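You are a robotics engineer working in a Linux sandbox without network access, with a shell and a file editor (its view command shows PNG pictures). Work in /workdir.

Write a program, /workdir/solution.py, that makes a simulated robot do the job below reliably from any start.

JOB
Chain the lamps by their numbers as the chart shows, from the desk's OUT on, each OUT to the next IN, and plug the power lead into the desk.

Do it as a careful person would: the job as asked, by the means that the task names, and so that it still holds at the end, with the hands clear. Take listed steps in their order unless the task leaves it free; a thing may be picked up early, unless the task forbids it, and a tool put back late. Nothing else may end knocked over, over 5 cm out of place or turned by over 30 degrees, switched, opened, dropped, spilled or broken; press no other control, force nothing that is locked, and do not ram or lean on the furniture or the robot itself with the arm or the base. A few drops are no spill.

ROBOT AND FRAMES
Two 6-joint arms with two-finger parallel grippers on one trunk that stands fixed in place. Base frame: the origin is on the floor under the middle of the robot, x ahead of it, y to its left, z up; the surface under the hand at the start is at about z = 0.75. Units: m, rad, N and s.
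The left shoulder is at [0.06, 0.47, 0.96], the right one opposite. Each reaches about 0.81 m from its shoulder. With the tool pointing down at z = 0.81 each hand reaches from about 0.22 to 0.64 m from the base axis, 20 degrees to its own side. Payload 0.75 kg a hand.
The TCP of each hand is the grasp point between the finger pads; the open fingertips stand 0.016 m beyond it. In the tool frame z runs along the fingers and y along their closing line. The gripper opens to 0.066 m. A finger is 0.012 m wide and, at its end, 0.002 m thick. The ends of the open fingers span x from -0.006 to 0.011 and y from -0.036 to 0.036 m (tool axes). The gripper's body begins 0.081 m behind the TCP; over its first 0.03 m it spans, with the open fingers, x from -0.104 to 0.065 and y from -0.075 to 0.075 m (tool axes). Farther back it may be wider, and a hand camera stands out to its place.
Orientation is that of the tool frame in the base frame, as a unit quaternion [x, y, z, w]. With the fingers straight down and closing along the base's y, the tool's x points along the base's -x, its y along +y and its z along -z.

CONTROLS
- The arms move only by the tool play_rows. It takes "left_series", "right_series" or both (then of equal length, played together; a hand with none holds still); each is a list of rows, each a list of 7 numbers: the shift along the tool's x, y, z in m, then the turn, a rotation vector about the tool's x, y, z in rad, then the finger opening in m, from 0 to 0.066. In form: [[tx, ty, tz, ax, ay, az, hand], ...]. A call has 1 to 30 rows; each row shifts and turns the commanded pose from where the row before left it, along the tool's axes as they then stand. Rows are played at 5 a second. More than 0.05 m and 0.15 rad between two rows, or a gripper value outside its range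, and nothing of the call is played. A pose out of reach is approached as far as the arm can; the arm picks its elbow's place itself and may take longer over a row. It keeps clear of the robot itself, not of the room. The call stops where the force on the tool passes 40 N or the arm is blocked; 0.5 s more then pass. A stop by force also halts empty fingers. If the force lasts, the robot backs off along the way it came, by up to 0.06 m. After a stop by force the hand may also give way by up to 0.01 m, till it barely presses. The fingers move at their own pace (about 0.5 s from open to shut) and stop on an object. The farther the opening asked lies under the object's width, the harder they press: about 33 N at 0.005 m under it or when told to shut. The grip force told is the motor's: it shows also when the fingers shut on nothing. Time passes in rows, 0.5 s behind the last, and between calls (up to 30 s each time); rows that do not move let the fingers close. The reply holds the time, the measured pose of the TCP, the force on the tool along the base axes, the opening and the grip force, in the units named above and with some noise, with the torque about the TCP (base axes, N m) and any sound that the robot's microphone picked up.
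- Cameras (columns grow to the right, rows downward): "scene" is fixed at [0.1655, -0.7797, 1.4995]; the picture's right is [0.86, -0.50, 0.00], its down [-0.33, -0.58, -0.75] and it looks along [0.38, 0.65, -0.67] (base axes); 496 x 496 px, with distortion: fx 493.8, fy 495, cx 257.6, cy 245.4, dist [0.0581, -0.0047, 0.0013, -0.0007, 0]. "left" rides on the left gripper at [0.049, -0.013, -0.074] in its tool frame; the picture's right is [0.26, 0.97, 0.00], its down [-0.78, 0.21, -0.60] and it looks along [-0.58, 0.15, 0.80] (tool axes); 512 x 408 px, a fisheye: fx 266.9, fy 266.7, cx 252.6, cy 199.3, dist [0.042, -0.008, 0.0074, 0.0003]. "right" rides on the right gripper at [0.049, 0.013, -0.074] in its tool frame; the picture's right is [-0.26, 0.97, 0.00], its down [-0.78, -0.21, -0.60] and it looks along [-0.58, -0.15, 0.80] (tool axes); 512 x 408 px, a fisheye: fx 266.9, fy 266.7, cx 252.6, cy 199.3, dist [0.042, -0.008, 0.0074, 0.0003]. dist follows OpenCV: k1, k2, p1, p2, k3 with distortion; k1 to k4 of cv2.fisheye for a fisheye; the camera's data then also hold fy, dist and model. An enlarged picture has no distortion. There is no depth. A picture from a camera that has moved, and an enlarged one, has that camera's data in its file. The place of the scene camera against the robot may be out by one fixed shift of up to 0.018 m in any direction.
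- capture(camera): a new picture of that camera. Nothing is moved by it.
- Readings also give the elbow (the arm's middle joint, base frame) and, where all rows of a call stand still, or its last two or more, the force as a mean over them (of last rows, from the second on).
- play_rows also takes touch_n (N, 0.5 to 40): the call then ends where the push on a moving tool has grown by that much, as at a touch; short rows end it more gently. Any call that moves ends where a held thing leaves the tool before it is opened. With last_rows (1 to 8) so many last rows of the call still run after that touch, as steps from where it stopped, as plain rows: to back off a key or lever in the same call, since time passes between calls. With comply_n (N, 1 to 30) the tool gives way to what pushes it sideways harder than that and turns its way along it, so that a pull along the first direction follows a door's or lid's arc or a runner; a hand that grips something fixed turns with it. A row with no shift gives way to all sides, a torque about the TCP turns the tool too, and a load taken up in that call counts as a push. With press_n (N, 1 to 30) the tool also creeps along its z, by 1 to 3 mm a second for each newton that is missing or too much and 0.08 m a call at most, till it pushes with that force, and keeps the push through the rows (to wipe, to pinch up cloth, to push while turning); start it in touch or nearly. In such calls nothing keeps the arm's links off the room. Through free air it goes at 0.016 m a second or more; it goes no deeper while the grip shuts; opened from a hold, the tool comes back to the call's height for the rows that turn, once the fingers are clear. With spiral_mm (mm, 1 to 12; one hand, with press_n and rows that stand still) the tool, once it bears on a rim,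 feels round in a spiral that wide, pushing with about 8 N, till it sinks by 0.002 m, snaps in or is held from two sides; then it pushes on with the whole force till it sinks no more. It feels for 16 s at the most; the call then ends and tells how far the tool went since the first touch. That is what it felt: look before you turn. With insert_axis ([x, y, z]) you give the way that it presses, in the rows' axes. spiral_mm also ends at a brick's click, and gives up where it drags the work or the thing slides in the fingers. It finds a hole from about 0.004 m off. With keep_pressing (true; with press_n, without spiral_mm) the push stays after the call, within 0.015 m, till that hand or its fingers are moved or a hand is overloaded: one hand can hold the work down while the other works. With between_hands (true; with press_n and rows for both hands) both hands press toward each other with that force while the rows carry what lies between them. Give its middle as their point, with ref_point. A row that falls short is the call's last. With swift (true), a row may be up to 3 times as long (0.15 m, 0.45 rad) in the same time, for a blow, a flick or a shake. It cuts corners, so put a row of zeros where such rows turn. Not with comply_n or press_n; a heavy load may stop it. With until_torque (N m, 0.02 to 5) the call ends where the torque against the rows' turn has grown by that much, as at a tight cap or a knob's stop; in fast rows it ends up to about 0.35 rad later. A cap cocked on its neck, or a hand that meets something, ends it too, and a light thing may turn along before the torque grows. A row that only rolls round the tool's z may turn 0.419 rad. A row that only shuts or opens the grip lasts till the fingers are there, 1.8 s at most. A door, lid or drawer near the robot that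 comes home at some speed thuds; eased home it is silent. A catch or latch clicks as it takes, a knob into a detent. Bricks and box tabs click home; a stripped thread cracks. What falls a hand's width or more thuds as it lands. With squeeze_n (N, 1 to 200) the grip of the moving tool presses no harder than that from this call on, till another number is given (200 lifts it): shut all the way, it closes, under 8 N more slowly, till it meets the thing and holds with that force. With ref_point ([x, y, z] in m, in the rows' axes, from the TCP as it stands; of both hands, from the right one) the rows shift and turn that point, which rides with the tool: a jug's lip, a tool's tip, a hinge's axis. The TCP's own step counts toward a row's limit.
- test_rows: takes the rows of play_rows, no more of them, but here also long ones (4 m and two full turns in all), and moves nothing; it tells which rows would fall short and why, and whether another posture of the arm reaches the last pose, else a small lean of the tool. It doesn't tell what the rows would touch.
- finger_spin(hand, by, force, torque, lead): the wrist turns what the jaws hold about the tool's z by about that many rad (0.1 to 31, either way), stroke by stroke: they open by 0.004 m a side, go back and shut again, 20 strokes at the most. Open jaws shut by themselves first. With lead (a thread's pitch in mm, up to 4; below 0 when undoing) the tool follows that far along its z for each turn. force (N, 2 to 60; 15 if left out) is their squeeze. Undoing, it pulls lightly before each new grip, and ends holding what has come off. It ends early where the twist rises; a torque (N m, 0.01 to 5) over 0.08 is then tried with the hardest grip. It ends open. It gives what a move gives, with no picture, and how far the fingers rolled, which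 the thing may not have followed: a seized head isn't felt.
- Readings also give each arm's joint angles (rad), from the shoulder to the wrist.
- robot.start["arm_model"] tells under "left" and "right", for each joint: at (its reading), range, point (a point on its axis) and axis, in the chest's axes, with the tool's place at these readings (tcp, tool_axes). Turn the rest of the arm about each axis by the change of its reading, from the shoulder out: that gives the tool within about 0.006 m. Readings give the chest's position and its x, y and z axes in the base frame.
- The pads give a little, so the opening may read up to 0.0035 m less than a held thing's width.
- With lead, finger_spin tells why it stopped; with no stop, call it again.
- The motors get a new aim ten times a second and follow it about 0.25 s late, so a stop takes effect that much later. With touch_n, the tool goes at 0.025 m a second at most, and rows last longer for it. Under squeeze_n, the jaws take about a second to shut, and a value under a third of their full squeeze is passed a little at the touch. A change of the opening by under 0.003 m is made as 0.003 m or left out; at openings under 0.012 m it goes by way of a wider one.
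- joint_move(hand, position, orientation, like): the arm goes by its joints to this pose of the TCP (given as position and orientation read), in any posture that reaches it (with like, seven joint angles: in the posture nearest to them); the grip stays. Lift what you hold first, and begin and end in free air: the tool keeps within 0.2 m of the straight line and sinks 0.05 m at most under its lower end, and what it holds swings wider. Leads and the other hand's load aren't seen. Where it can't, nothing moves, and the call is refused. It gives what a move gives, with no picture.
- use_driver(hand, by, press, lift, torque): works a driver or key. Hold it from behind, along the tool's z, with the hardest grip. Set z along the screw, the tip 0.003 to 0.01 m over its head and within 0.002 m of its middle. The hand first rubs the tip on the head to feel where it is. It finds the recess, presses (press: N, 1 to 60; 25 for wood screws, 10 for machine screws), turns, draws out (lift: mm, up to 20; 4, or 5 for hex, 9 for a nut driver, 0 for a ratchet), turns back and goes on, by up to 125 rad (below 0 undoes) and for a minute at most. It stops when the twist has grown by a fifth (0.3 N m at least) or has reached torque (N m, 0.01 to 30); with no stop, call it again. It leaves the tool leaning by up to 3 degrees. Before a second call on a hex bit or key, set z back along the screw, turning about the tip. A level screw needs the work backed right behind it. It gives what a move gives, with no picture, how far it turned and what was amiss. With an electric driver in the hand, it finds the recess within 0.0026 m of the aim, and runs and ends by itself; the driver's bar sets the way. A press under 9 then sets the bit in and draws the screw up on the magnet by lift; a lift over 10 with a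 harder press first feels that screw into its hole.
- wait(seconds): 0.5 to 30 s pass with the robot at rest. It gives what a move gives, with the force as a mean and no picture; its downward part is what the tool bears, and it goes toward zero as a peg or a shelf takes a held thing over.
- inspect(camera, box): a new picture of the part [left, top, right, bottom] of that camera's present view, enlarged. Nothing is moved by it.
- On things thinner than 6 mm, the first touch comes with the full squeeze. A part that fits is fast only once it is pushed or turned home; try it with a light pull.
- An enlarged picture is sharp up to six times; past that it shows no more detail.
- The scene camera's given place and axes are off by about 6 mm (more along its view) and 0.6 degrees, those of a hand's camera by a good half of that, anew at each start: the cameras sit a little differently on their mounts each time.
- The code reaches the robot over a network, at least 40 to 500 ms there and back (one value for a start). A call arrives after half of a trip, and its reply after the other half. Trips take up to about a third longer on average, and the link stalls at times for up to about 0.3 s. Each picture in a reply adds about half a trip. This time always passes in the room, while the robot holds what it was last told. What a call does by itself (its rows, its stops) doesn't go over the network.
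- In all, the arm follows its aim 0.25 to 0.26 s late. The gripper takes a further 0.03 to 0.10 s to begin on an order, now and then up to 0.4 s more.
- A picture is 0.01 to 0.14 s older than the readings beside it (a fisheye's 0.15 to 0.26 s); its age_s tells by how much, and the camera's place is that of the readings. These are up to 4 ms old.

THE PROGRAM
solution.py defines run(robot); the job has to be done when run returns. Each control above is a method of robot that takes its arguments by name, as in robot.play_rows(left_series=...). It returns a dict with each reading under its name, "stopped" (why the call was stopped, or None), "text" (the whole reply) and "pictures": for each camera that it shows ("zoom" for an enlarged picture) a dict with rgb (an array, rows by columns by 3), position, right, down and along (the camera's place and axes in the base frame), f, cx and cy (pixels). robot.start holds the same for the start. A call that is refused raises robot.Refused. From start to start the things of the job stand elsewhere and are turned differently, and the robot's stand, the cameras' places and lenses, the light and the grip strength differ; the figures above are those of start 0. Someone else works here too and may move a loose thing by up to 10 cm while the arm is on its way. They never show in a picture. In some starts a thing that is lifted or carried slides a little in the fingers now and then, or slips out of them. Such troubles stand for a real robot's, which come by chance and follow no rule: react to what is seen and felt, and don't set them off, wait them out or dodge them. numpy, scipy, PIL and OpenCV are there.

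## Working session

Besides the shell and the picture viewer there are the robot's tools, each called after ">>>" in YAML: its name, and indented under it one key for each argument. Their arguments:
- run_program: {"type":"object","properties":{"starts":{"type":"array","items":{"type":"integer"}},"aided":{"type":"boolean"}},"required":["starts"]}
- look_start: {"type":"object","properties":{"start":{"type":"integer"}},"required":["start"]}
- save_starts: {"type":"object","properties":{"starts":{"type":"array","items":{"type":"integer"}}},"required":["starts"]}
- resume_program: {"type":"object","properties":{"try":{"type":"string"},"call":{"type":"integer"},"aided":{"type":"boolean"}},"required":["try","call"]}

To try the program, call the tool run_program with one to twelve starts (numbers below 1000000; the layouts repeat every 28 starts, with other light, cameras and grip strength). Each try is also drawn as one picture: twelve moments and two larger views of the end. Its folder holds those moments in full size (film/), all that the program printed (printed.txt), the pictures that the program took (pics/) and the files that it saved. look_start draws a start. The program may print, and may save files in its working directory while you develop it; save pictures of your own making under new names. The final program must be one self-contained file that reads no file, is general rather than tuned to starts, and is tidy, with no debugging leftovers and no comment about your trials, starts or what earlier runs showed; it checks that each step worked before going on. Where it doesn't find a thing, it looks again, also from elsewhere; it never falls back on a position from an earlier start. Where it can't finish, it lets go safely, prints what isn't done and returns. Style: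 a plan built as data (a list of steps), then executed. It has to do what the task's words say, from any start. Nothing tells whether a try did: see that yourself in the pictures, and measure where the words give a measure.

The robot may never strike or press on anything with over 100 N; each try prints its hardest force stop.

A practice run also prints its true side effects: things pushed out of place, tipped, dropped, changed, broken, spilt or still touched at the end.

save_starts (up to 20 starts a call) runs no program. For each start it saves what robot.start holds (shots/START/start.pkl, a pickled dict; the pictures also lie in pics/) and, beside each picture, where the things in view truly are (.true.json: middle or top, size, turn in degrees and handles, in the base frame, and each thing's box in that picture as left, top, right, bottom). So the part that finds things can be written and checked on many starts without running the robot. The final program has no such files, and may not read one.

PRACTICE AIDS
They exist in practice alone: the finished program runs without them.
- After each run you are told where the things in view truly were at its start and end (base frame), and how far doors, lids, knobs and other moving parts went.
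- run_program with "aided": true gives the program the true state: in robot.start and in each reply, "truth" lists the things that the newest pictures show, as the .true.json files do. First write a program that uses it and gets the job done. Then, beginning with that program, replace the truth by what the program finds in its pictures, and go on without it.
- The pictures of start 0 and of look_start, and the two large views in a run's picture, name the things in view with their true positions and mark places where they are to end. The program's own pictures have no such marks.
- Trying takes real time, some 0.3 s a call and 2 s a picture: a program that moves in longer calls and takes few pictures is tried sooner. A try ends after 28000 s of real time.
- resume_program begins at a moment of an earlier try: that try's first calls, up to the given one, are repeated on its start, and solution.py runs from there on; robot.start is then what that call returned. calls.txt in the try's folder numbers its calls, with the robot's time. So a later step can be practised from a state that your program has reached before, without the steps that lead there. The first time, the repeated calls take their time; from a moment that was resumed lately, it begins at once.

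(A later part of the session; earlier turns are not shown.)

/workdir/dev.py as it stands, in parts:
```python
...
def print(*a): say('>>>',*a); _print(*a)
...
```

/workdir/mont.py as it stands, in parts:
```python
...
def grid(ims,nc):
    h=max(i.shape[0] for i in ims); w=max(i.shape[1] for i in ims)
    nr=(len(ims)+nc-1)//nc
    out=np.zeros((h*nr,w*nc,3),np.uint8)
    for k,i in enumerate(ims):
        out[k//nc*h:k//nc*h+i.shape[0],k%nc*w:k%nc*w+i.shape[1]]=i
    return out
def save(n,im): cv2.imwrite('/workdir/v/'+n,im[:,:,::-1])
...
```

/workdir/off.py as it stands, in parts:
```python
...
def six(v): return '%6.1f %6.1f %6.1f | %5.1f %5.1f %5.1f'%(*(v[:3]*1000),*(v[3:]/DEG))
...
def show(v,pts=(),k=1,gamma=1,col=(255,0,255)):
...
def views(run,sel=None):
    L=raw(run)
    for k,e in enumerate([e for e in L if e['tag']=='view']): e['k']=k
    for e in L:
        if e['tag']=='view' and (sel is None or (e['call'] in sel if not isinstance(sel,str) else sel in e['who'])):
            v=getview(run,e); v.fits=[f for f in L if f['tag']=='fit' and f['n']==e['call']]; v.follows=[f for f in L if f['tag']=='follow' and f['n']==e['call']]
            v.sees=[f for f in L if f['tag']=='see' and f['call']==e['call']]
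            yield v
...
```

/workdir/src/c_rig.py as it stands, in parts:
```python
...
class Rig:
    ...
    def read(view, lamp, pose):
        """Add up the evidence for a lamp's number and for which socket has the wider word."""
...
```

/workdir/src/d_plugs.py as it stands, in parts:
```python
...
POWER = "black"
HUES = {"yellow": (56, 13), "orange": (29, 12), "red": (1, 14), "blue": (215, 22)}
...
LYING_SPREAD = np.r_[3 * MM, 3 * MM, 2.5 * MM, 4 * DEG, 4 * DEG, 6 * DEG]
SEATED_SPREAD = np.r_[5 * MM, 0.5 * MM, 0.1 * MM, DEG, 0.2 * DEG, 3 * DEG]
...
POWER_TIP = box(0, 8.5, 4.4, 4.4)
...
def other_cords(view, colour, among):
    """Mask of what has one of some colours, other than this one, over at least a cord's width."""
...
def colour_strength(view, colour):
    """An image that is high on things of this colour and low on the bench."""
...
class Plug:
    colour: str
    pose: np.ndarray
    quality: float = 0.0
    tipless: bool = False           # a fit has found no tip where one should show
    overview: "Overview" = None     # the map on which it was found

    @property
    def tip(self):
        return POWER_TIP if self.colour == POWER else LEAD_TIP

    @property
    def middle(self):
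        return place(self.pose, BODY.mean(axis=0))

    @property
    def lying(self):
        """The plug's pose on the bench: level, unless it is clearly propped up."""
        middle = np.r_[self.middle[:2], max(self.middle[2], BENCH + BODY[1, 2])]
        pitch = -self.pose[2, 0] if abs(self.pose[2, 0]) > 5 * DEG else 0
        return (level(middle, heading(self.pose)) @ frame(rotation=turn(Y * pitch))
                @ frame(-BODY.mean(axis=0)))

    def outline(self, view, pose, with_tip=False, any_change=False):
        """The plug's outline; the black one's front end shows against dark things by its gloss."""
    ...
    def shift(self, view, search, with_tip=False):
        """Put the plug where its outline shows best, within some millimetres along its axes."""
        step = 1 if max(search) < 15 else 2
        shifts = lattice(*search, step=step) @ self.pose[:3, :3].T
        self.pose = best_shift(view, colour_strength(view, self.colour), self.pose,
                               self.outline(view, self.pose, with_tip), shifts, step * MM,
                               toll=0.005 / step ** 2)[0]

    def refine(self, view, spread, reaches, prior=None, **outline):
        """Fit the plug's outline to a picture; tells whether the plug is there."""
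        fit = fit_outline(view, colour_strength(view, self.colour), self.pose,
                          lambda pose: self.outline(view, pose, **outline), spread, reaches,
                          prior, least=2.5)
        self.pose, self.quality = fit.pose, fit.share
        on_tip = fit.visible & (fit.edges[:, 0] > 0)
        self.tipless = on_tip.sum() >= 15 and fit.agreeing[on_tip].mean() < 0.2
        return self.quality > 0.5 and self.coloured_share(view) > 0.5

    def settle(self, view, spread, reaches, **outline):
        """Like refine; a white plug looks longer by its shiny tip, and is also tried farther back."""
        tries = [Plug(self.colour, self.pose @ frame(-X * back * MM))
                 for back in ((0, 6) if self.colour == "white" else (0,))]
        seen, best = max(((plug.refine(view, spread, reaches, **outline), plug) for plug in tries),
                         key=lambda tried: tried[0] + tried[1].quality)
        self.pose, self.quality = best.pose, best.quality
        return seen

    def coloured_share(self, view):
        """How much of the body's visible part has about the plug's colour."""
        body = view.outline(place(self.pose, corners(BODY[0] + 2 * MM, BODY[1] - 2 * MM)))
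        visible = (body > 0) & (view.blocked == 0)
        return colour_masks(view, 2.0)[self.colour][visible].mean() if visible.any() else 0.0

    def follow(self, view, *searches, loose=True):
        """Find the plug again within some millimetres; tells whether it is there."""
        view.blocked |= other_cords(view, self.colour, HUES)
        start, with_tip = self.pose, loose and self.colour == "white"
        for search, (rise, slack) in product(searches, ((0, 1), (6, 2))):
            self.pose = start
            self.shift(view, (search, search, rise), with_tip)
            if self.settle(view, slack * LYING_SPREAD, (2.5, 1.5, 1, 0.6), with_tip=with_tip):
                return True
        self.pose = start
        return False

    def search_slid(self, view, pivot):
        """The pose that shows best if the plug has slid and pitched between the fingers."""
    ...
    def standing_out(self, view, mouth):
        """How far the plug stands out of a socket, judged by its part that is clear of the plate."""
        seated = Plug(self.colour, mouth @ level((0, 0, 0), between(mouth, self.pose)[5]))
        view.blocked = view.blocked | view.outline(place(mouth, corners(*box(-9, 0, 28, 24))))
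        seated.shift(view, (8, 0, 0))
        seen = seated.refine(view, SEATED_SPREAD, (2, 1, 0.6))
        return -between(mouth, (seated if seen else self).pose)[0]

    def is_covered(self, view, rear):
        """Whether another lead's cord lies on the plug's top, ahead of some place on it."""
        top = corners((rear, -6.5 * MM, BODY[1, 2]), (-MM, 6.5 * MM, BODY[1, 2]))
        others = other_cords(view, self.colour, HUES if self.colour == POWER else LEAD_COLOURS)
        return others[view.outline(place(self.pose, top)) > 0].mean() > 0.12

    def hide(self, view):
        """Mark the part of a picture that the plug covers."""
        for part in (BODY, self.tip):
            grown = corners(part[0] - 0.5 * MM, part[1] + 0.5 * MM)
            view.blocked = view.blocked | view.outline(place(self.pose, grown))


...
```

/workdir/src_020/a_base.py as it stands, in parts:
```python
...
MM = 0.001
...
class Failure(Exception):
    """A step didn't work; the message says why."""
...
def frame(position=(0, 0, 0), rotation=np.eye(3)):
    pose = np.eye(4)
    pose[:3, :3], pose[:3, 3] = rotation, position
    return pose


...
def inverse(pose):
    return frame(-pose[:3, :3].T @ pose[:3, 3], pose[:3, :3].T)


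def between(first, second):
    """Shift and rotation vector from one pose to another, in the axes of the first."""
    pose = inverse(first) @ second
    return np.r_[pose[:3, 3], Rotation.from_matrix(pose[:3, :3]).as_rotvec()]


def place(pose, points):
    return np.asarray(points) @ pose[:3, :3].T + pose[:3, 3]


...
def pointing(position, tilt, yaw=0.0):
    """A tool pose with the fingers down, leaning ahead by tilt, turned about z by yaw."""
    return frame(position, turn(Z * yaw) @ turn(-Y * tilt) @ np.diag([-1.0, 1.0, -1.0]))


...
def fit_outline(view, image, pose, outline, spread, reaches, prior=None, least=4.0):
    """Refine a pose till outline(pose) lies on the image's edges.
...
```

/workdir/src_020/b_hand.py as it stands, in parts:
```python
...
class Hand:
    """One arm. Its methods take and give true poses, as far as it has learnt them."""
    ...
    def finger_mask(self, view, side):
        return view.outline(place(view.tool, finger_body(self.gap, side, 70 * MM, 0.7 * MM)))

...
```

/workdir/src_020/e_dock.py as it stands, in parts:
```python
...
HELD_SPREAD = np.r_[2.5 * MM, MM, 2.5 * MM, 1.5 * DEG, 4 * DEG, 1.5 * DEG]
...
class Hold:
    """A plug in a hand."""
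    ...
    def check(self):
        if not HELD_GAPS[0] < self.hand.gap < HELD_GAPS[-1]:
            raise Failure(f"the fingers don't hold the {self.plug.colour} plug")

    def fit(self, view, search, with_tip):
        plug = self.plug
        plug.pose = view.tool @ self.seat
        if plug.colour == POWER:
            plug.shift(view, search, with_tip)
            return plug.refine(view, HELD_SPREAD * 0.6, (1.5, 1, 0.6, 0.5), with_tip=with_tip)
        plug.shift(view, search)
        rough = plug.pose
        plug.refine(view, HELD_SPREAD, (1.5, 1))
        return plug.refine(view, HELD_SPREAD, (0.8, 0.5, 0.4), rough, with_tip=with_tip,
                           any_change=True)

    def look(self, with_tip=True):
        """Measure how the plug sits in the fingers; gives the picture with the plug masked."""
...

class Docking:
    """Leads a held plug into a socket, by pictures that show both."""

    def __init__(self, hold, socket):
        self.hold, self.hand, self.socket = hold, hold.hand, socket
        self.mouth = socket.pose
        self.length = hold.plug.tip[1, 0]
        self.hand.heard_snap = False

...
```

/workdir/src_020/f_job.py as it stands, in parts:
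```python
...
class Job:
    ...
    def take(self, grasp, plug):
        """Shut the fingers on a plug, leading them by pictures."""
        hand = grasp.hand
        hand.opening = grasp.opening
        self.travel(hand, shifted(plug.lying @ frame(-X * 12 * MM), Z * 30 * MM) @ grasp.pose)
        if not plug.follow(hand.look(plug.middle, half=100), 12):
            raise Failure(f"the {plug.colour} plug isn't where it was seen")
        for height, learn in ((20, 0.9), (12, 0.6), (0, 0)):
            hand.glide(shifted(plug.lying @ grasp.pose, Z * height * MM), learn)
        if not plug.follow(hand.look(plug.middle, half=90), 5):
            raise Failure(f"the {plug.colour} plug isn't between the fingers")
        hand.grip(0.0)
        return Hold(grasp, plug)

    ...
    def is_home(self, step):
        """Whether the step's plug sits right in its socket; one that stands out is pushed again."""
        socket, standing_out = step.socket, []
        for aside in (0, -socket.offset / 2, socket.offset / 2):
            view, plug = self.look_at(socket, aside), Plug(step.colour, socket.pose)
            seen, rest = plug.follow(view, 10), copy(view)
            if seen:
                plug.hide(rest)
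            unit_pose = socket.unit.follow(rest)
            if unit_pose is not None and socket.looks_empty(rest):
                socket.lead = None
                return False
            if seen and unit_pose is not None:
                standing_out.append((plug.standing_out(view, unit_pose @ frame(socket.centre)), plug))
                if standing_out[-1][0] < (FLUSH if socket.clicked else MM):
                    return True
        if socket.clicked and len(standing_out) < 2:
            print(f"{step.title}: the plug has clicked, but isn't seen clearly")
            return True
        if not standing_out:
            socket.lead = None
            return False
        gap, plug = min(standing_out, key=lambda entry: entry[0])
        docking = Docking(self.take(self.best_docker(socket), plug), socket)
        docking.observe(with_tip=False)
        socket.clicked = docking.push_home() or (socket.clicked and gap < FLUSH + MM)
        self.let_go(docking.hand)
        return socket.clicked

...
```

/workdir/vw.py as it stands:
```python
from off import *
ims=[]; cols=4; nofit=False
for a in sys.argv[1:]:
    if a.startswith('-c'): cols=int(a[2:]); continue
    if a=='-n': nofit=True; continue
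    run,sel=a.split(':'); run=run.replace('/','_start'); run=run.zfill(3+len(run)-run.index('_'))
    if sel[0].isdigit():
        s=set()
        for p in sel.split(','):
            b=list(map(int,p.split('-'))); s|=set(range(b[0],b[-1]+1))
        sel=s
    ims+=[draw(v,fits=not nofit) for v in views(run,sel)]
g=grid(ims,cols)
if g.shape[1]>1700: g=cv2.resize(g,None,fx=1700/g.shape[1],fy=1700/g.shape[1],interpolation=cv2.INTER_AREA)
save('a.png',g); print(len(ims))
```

View /workdir/v/a.png

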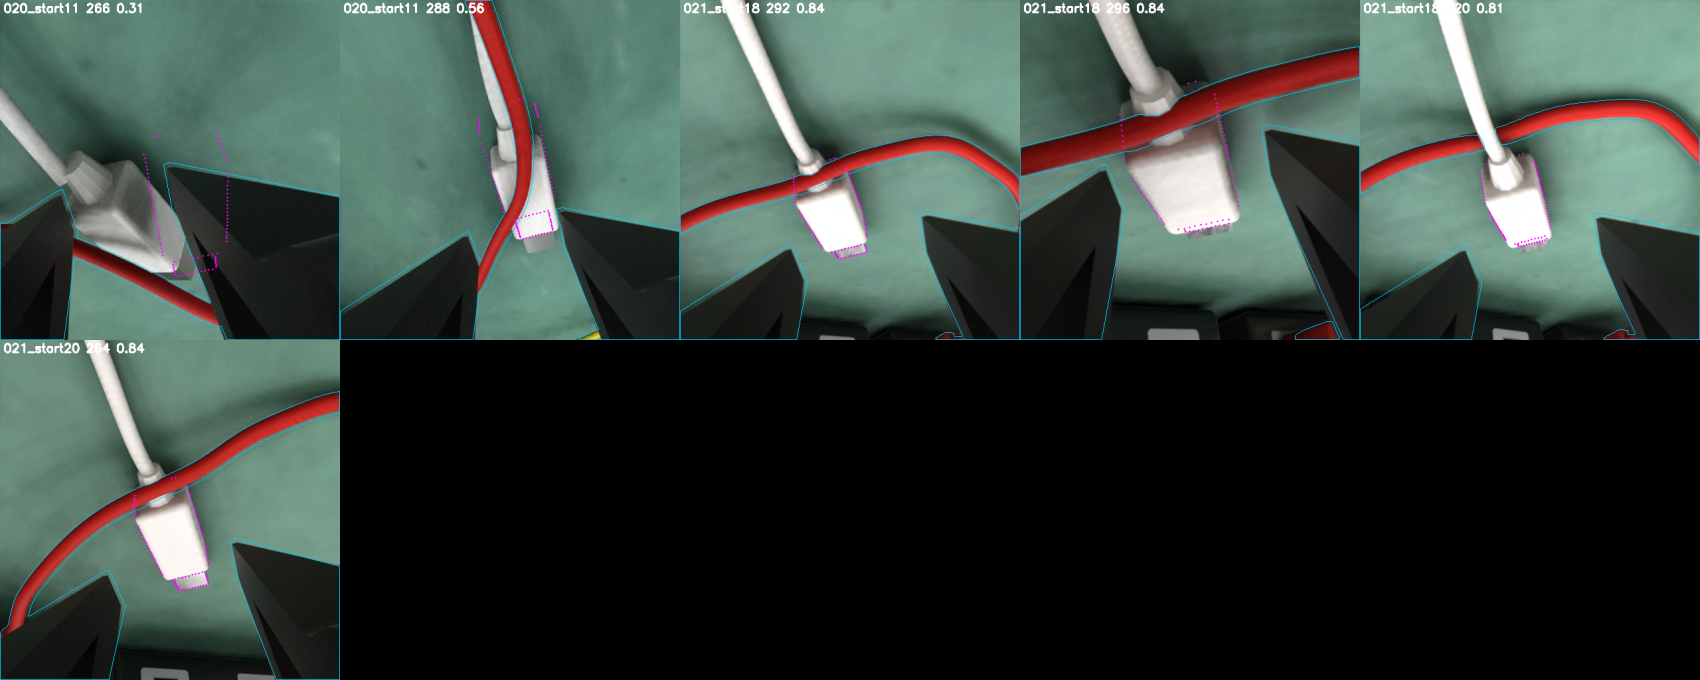

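```bash
cd /workdir && python3 - <<'E'
p='src/e_dock.py'; s=open(p).read()
s=s.replace('''        if plug.colour == POWER:
            plug.shift(view, search, with_tip)
            return plug.refine(view, HELD_SPREAD * 0.6, (1.5, 1, 0.6, 0.5), with_tip=with_tip)
        plug.shift(view, search)
        rough = plug.pose
''','''        plug.shift(view, search, with_tip and plug.colour not in HUES)
        if plug.colour == POWER:
            return plug.refine(view, HELD_SPREAD * 0.6, (1.5, 1, 0.6, 0.5), with_tip=with_tip)
        rough = plug.pose
''')
open(p,'w').write(s)
p='src/f_job.py'; s=open(p).read()
s=s.replace("plug.follow(hand.look(plug.middle, half=100), 12)","plug.follow(hand.look(plug.middle, half=100), 12, 28)")
s=s.replace("seen, rest = plug.follow(view, 10), copy(view)","seen, rest = plug.follow(view, 10, loose=False), copy(view)")
open(p,'w').write(s)
E
cat > e25.py <<'E'
from off import *
import types
ims=[]; col=sys.argv[1]; Q=[]
for r in sys.argv[2:]:
    r=os.path.basename(r); V=list(views(r)); seat=None; mounts={}
    for v in V:
        if v.who.startswith('take<') and v.follows:
            f=v.follows[0]; colour=f['colour']; p=Plug(colour,f['pose']); seat=None
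            if colour==col and f['ok']:
                p.follow(copy(v),5); last=(v,p)
                rel=inverse(v.tool)@p.pose
                tilt=np.arctan2(v.tool[:3,2]@p.lying[:3,0],-(v.tool[:3,2]@p.lying[:3,2]))
                R=pointing((0,0,0),tilt)[:3,:3].T
                seat=frame(place(rel,-X*17*MM)*(1,0,1),R)@frame(X*17*MM)
        elif seat is not None and v.who.split('<')[0] in('pick_up','observe'):
            mount=inverse(v.tool)@v.pose
            hand=types.SimpleNamespace(gap=v.gap,mount=mount,pose=v.tool,look=lambda *a,**k:v)
            hand.finger_mask=lambda view,side:Hand.finger_mask(hand,view,side)
            h=Hold.__new__(Hold); h.hand=hand; h.seat=seat; h.plug=Plug(col,v.tool@seat); h.grasp=types.SimpleNamespace(along=-17*MM)
            tip=not(v.who=='observe<try_entry' or v.who=='observe<is_home' or col==POWER and 'line_up' in v.who)
            try: h.look(tip); ok=True
            except Failure as e: ok=False
            seat=h.seat
            d=between(v.tool@v.sees[0]['seat'],h.plug.pose) if v.sees else np.zeros(6)
            Q.append(h.plug.quality)
            if not ok or h.plug.quality<.75 or np.linalg.norm(d[:3])>1.5*MM:
                print(r,v.n,v.who,ok,'q %.2f'%h.plug.quality,six(d),'cov' if getattr(h,'covered',0) else '')
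                v.blocked=None
                im=show(v,[place(h.plug.pose,h.plug.outline(v,h.plug.pose,tip)[:,:3])])
                cv2.putText(im,f'{r} {v.n} {h.plug.quality:.2f}',(5,18),0,.6,(255,255,255),2); ims.append(im)
print(len(Q),np.mean(Q))
g=grid(ims[:24],6); save('a.png',cv2.resize(g,None,fx=1700/g.shape[1],fy=1700/g.shape[1],interpolation=cv2.INTER_AREA))
E
python3 e25.py white runs/020_* runs/021_*
```

```text
020_start10 366 observe<enter True q 0.99   -0.7    0.8   -2.2 |  -0.5   5.2   1.9 
020_start11 295 pick_up<connect True q 0.70    0.0    0.0    0.0 |   0.0   0.0   0.0 cov
020_start11 298 observe<enter True q 0.72    0.1    0.2    0.7 |   0.4  -3.9   0.8 cov
020_start11 302 observe<line_up True q 0.63   -0.2    0.0    0.1 |   0.6  -0.1   0.2 cov
020_start11 304 observe<line_up True q 0.62    0.7   -0.1   -0.4 |   0.7  -0.7   0.0 cov
020_start11 306 observe<line_up True q 0.64    1.0   -0.0   -0.4 |   0.7  -3.5   0.5 cov
020_start11 308 observe<line_up True q 0.68   -0.8   -0.4   -0.7 |   1.4  11.6  -2.0 cov
020_start11 312 observe<try_entry True q 0.64   -1.6   -0.3   -0.4 |   1.9  13.7  -1.7 cov
020_start11 368 observe<line_up True q 0.67   -0.3   -0.5    2.3 |  -0.9 -18.3  -1.8 
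020_start11 372 observe<try_entry True q 0.83   -0.8    0.1    6.1 |  -1.2 -19.0   0.0 
020_start9 285 pick_up<connect False q 0.49    0.0    0.0    0.0 |   0.0   0.0   0.0 
021_start14 255 observe<enter True q 0.99   -0.4    1.1   -2.8 |  -1.3   6.0   2.5 
021_start18 299 pick_up<connect False q 0.46    0.0    0.0    0.0 |   0.0   0.0   0.0 
021_start18 313 pick_up<connect True q 0.59    0.0    0.0    0.0 |   0.0   0.0   0.0 cov
021_start18 327 pick_up<connect True q 0.53    0.0    0.0    0.0 |   0.0   0.0   0.0 cov
021_start18 329 pick_up<connect True q 0.61    0.0    0.0    0.0 |   0.0   0.0   0.0 
191 0.9155561075621804
```

View /workdir/v/a.png

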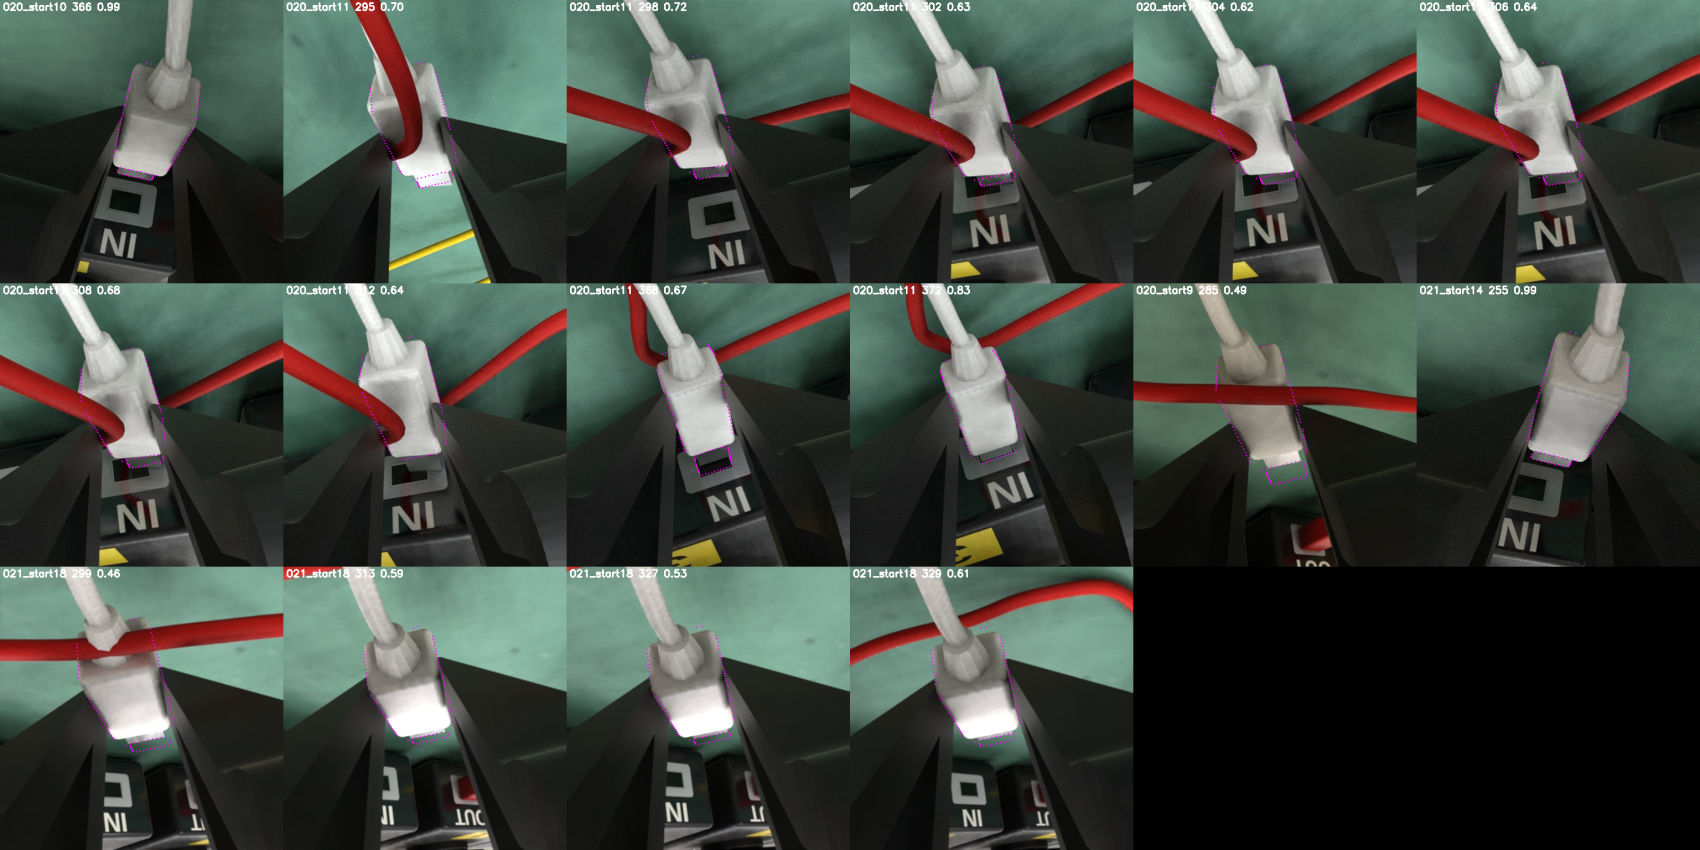

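```bash
cd /workdir && python3 - <<'E'
p='src/e_dock.py'; s=open(p).read()
a=s.index('    def fit(self, view, search, with_tip):'); b=s.index('class Docking')
s=s[:a]+'''    def fit(self, view, guess, search, with_tip):
        """The plug as a picture shows it within some millimetres of a pose."""
        plug = Plug(self.plug.colour, guess)
        if plug.colour == POWER:
            plug.shift(view, search, with_tip)
            plug.refine(view, HELD_SPREAD * 0.6, (1.5, 1, 0.6, 0.5), with_tip=with_tip)
        else:
            plug.shift(view, search)
            rough = plug.pose
            plug.refine(view, HELD_SPREAD, (1.5, 1))
            plug.refine(view, HELD_SPREAD, (0.8, 0.5, 0.4), rough, with_tip=with_tip, any_change=True)
        return plug

    def look(self, with_tip=True):
        """Measure how the plug sits in the fingers; gives the picture with the plug masked."""
        self.check()
        view, colour = self.hand.look(place(self.pose, -X * 2 * MM), half=95), self.plug.colour
        fingers = view.blocked
        if colour != POWER:     # a coloured plug stands out against the farther finger
            view.blocked = self.hand.finger_mask(view, np.sign(self.hand.mount[1, 3]))
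        view.blocked = view.blocked | other_cords(view, colour, HUES)
        guess = view.tool @ self.seat
        plug = self.fit(view, guess, (6, 1, 1), with_tip)
        if plug.quality < 0.78:
            slid = Plug(colour, guess).search_slid(view, self.grasp.along)
            others = [self.fit(view, pose @ frame(-X * back * MM), (1, 1, 1), with_tip)
                      for pose in (plug.pose, slid) for back in (0, 3, 6)]
            plug = max(plug, *others, key=lambda other: other.quality + 0.06 * (other is plug))
        if not plug.seen:
            raise Failure(f"the {colour} plug isn't seen in the fingers")
        self.plug.pose, self.seat = plug.pose, inverse(view.tool) @ plug.pose
        self.covered = plug.tipless or plug.is_covered(view, self.grasp.along - 4 * MM)
        view.blocked = fingers
        plug.hide(view)
        return view


'''+s[b:]
open(p,'w').write(s)
p='src/d_plugs.py'; s=open(p).read()
a=s.index('    def refine(self'); b=s.index('    def coloured_share')
s=s[:a]+'''    def refine(self, view, spread, reaches, prior=None, **outline):
        """Fit the plug's outline to a picture."""
        fit = fit_outline(view, colour_strength(view, self.colour), self.pose,
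                          lambda pose: self.outline(view, pose, **outline), spread, reaches,
                          prior, least=2.5)
        self.pose = fit.pose
        self.quality = fit.share if self.coloured_share(view) > 0.5 else 0.0
        on_tip = fit.visible & (fit.edges[:, 0] > 0)
        self.tipless = on_tip.sum() >= 15 and fit.agreeing[on_tip].mean() < 0.2

    def settle(self, view, spread, reaches, **outline):
        """Like refine; a white plug looks longer by its shiny tip, and is also tried farther back."""
        tries = [Plug(self.colour, self.pose @ frame(-X * back * MM))
                 for back in ((0, 6) if self.colour == "white" else (0,))]
        for plug in tries:
            plug.refine(view, spread, reaches, **outline)
        best = max(tries, key=lambda plug: plug.quality)
        self.pose, self.quality = best.pose, best.quality

'''+s[b:]
s=s.replace('''            if self.settle(view, slack * LYING_SPREAD, (2.5, 1.5, 1, 0.6), with_tip=with_tip):
                return True
''','''            self.settle(view, slack * LYING_SPREAD, (2.5, 1.5, 1, 0.6), with_tip=with_tip)
            if self.seen:
                return True
''')
s=s.replace('''        seen = seated.refine(view, SEATED_SPREAD, (2, 1, 0.6))
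        return -between(mouth, (seated if seen else self).pose)[0]
''','''        seated.refine(view, SEATED_SPREAD, (2, 1, 0.6))
        return -between(mouth, (seated if seated.seen else self).pose)[0]
''')
s=s.replace('''    @property
    def tip(self):
        return POWER_TIP''','''    @property
    def seen(self):
        return self.quality > 0.5

    @property
    def tip(self):
        return POWER_TIP''')
open(p,'w').write(s)
E
sed -i 's/            try: h.look(tip); ok=True/            fits=[]; h.fit=lambda *a:(fits.append(Hold.fit(h,*a)),fits[-1])[1]\n            try: h.look(tip); ok=True/; s/            seat=h.seat$/            seat=h.seat; h.plug.quality=max([f.quality for f in fits if not ok or f.pose is h.plug.pose])/' e25.py
python3 e25.py white runs/020_* runs/021_*
```

```text
020_start10 366 observe<enter True q 0.99   -1.1    0.7   -2.0 |  -0.2   5.2   1.9 
020_start11 295 pick_up<connect True q 0.67    0.0    0.0    0.0 |   0.0   0.0   0.0 cov
020_start11 298 observe<enter True q 0.71    0.3    0.3    0.8 |   0.1  -4.6   0.9 cov
020_start11 302 observe<line_up True q 0.73    0.3   -0.1   -0.2 |  -0.0  -0.4   0.0 cov
020_start11 304 observe<line_up True q 0.69    1.0   -0.2   -0.6 |   0.3  -0.7  -0.1 cov
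020_start11 306 observe<line_up True q 0.67    1.2   -0.0   -0.5 |   0.1  -4.0   0.4 cov
020_start11 308 observe<line_up True q 0.71   -0.9   -0.3   -0.4 |   0.4  11.5  -1.9 cov
020_start11 312 observe<try_entry True q 0.75   -3.0   -0.2   -0.2 |   0.9  23.0  -2.3 cov
021_start14 255 observe<enter True q 0.99   -0.7    1.0   -2.7 |  -0.8   6.0   2.5 
021_start18 299 pick_up<connect True q 0.69    0.0    0.0    0.0 |   0.0   0.0   0.0 
021_start18 313 pick_up<connect True q 0.59    0.0    0.0    0.0 |   0.0   0.0   0.0 cov
021_start18 327 pick_up<connect True q 0.69    0.0    0.0    0.0 |   0.0   0.0   0.0 
021_start18 329 pick_up<connect True q 0.62    0.0    0.0    0.0 |   0.0   0.0   0.0 
021_start22 260 pick_up<connect True q 0.69    0.0    0.0    0.0 |   0.0   0.0   0.0 
191 0.92373539046046
```

View /workdir/v/a.png

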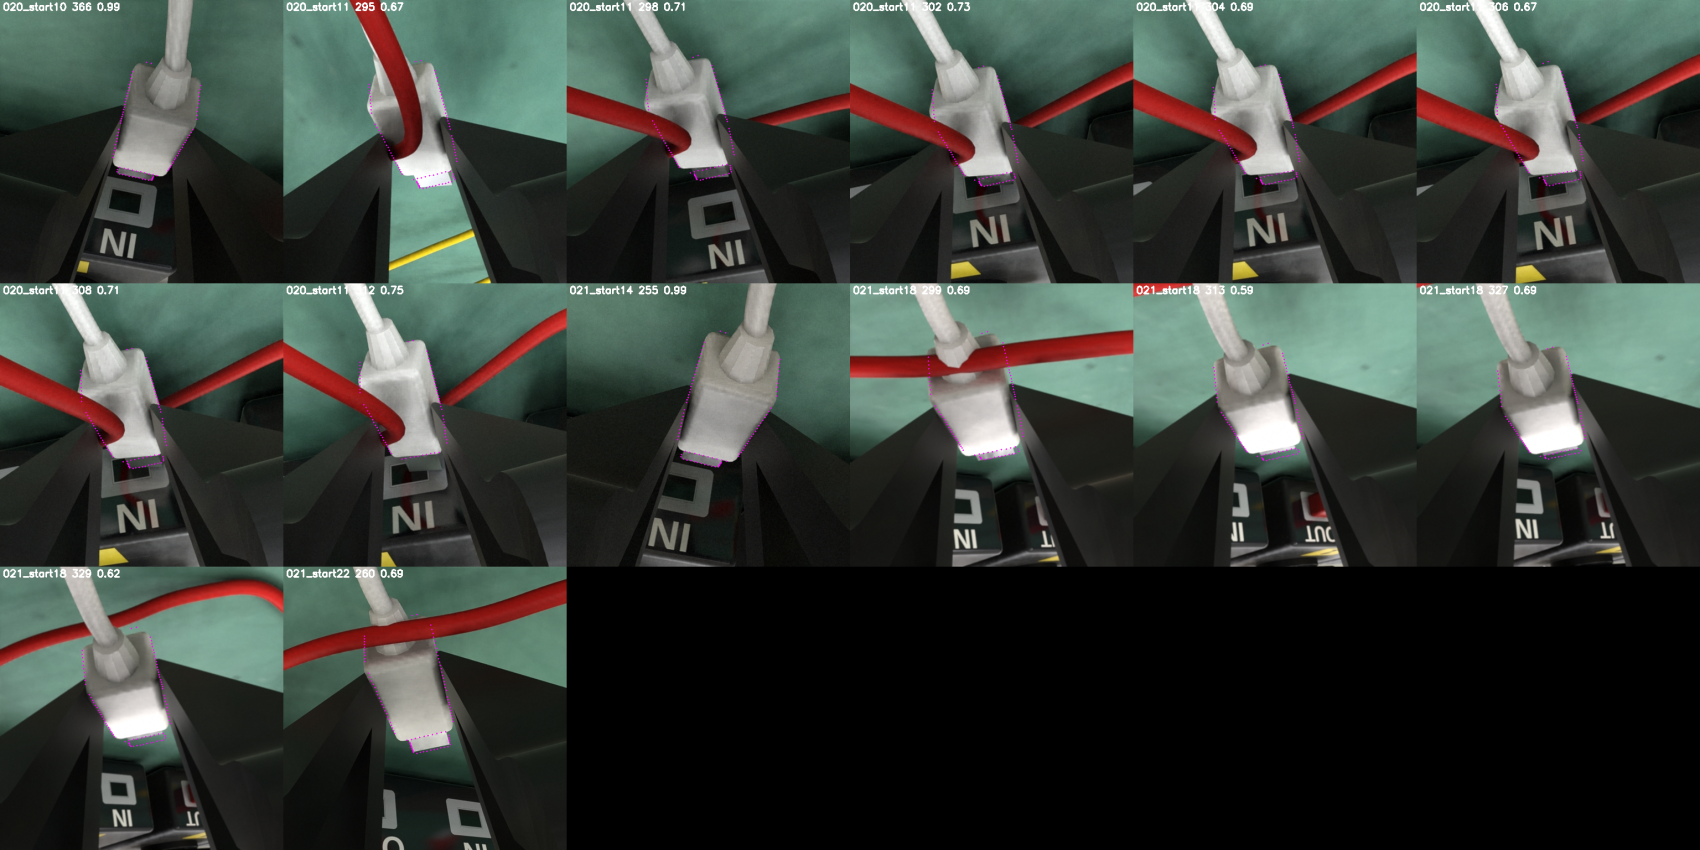

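```bash
cd /workdir && awk '$1>=458 && $1<=570' runs/021_start21/trace.txt | cut -c1-150; python3 vw.py 21/21:455-520 -c6
```

```text
 458   536 pick left tilt 18 skew 0 along -17  bla(445,138,5,0.96) gap 15.8 seat    1.1    0.4    0.1 |   0.1  -1.1   0.3
 461   540   see True kin [-32.    0.2   0.9] vis [-30.8  -0.7  -2.5] seat    3.3    0.9   -2.5 |   0.3   0.2  -0.1 q 0.78
 465   544    slid search, q was 0.67   -1.5    0.0    5.4 |   0.0 -24.0   0.0
 465   544   see True kin [-5.4  0.4 -0.1] vis [-7.7  0.1  6.7] seat   -1.3   -0.0    4.0 |   0.4 -23.3  -0.5 q 0.60
 467   546   see True kin [-4.1  0.4 -0.3] vis [-5.8 -1.1  3. ] seat   -2.0   -0.8    3.1 |  -0.6   1.3   0.9 q 0.84
 469   547   see True kin [-3.8 -1.6 -0.5] vis [-2.9 -2.   0.9] seat    0.9    0.1    2.4 |  -0.3   1.6   0.1 q 0.80
 471   549   see True kin [-4.9 -1.9 -1.5] vis [-5.2 -1.7 -3.4] seat   -0.9   -0.0   -1.2 |  -0.1   0.8   0.0 q 0.80
 474   553   press 5 [ 0.1 -1.8  1. ] F [-16.5   7.2   3.3] lag [15.7 14.5 -0.3] 
 475   553   see True kin [ 0.1 -1.8  1. ] vis [ 0.2 -2.3 -1.2] seat   -0.2   -0.2   -1.3 |   0.7  -0.4  -0.3 q 0.81
 476   554   press 8 [ 0.5 -2.1 -1.2] F [-18.9   6.8   2.8] lag [21.7 18.8  2.4] 
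 477   556   press 10 [ 0.7 -2.2 -1.4] F [-16.9   3.9   3.7] lag [25.8 23.1  3.6] 
 478   558   press -3 [-11.1  -6.8  -3.9] F [10.4 -7.1 -4.4] lag [ 4.4 -1.5  9.9] 
 480   559    slid search, q was 0.62   -0.4   -0.0    5.0 |   0.0 -12.0   0.0
 480   559   see True kin [-30.5   1.1  -0.2] vis [-31.1   1.    4.7] seat    0.7    0.1    1.9 |  -0.0 -14.5   0.3 q 0.69
 484   564   see True kin [-7.  -0.9  0.3] vis [-6.5 -1.2  0.7] seat    0.1    0.1   -0.5 |  -0.2  -0.6   0.2 q 0.82
 486   565   see True kin [-4.1  0.4 -0.9] vis [-4.2 -0.1 -1. ] seat   -0.0    0.0   -0.2 |   0.1   0.0   0.0 q 0.84
 488   566   see True kin [-2.  -1.3  2.3] vis [-1.8 -1.7  2.8] seat    0.0   -0.0    0.1 |   0.0   0.0   0.0 q 0.82
 490   568   see True kin [-3.5 -0.4 -0.7] vis [-3.2 -0.8 -1. ] seat    0.0    0.0   -0.1 |   0.0   0.0  -0.0 q 0.80
 493   572   press 5 [0.1 0.6 0.7] F [-20.2   7.1   2.7] lag [14.4 13.5 -1.4] 
 494   572   see True kin [0.1 0.6 0.7] vis [-0.3  0.4 -0.4] seat   -0.0   -0.0   -0.1 |   0.0   0.3   0.0 q 0.82
 495   573   press 8 [ 0.1  0.5 -0.2] F [-9.6 -0.5  5.5] lag [19.7 20.5  0.3] 
 496   574   press 10 [ 0.2  0.4 -0.2] F [-18.6   2.5   6.1] lag [23.7 25.   1.2] 
 497   577   press -3 [-12.4  -5.   -4.5] F [ 0.3  0.5 -4.3] lag [ 4.9 -1.4 11.4] 
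 499   579    slid search, q was 0.67   -0.1    0.0   -0.3 |  -0.0   6.0   0.0
 499   579   see True kin [-31.1   1.7  -2.1] vis [-32.    1.3  -1. ] seat   -0.1   -0.1    0.0 |  -0.1   2.6  -0.3 q 0.67
 503   583   see True kin [-5.6 -0.1  0.1] vis [-4.6 -0.  -0.4] seat    0.1    0.1   -0.0 |   0.0  -1.8   0.3 q 0.89
 505   584   see True kin [-4.4  1.1  1.1] vis [-3.9  1.1  1.1] seat    0.0   -0.0    0.1 |  -0.0  -0.8  -0.0 q 0.84
 507   585   see True kin [-3.7  0.3  0.2] vis [-3.6 -0.5  0. ] seat   -0.0   -0.0    0.0 |   0.0  -0.1  -0.0 q 0.82
 510   589   press 5 [ 1.1 -0.6  0.7] F [-19.9   8.6   2.9] lag [13.7 13.3  0.1] 
 511   589   see True kin [ 1.1 -0.6  0.7] vis [ 0.5 -1.1 -0.2] seat    0.0   -0.0   -0.0 |   0.0   0.1  -0.0 q 0.84
 512   590   press 8 [ 1.7 -0.9  1.1] F [-24.9   9.3   3.9] lag [19.3 19.2 -0.2] 
 513   592   press 10 [ 2.3 -1.1  1.6] F [-29.    8.6   5. ] lag [23.7 23.9  1.4] 
 514   593   press 12 [ 2.3 -1.1  1.7] F [-30.8   8.9   4.1] lag [28.  28.2  2.6] 
 515   594   press 14 [ 2.4 -1.1  1.8] F [-34.7   8.8   3.7] lag [31.6 32.5  3.4] 
 520   600    follow failed black  512.9  166.2  771.6 |  -0.7  -1.7  -1.0 q 0.19 c 0.34
 520   600 NOT HOME the desk's power socket NO CLICK unit  506.8  136.2  750.0 |   0.0   0.0  -0.2
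 525   607   slide 2    0.9    0.2   -0.2 |   0.4   0.3  -0.2 [498.  136.4 793. ] F [-6.   4.2  2.8]
 526   608   slide 5    2.2   -0.5    0.5 |   0.2   0.6   0.1 [498.1 135.8 791.8] F [-12.4   6.3   2.4]
 527   609   slide 8    2.3   -0.7    0.4 |   0.4   0.7   0.1 [498.2 135.6 791.8] F [-15.    4.8   1.5]
 528   610   slide 11    2.4   -0.9    0.6 |   0.1   0.6   0.0 [498.1 135.4 791.6] F [-17.8   4.5   2.7]
 529   611   slide 13    2.5   -1.4    0.4 |   0.2   0.4   0.1 [497.9 134.9 791.8] F [-15.6  -0.7   1.6]
 530   612   slide 15    2.4   -1.8    0.5 |   0.2   0.3   0.1 [497.9 134.4 791.7] F [-19.9   3.    3. ]
 531   613   slide 17    2.6   -0.4    0.8 |   0.0   0.4   0.3 [497.8 135.9 791.4] F [-23.9   5.4   2.6]
 535   618 SLID  506.8  135.7  750.0 |   0.0   0.0  -0.2 True
 537   620    over bla(485,161,5,0.82)
 537   620    over bla(485,161,5,0.82)
 546   631 pick left tilt 22 skew 0 along -17  bla(452,155,8,0.81) gap 15.8 seat    0.7    0.1   -0.0 |   0.0   0.2  -0.4
 549   635   see True kin [-30.2  -1.8   0.5] vis [-31.   -2.4  -0.1] seat   -0.1    0.1    0.2 |   0.1   0.1   0.2 q 0.94
 553   639   see True kin [-5.7  0.2 -0.1] vis [-5.8  0.5 -0.3] seat    0.1    0.2   -0.3 |   0.0  -0.1   0.3 q 0.82
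 556   643   press 5 [ 0.9  0.3 -0.2] F [-14.3   6.5   6.1] lag [13.5  9.1  0.6] 
 557   643   see True kin [ 0.9  0.3 -0.2] vis [ 1.6 -0.  -0.2] seat    0.1   -0.0   -0.0 |   0.2  -0.1  -0.1 q 0.94
 558   644   press 8 [2.6 0.  0.1] F [-15.3   5.1   4.7] lag [19.  14.7  2.1] 
 559   646   press 10 [ 3.4 -0.1 -0.1] F [-19.1   4.8   4.5] lag [22.9 18.2  3.9] 
 560   646   press 12 [ 4.  -0.   0.1] F [-20.6   5.6   5.4] lag [26.7 21.6  4.9] 
 561   648    !! None snap []
 561   648   press 14 [ 7.9 -0.1  0.2] F [-16.8   2.4   1. ] lag [27.1 25.3  6.4] 
 566   653    out 0.3    0.0    0.2   -0.4 |  -1.0  -0.2  -0.3
 566   653 HOME the desk's power socket clicked unit  507.0  135.9  750.0 |   0.0   0.0  -0.2
 568   655    out 0.7   -2.0   -0.1    2.1 |  -1.8   2.4   0.2
 568   655 HOME the desk's OUT clicked unit  506.9  136.0  750.0 |   0.0   0.0  -0.3
20
```

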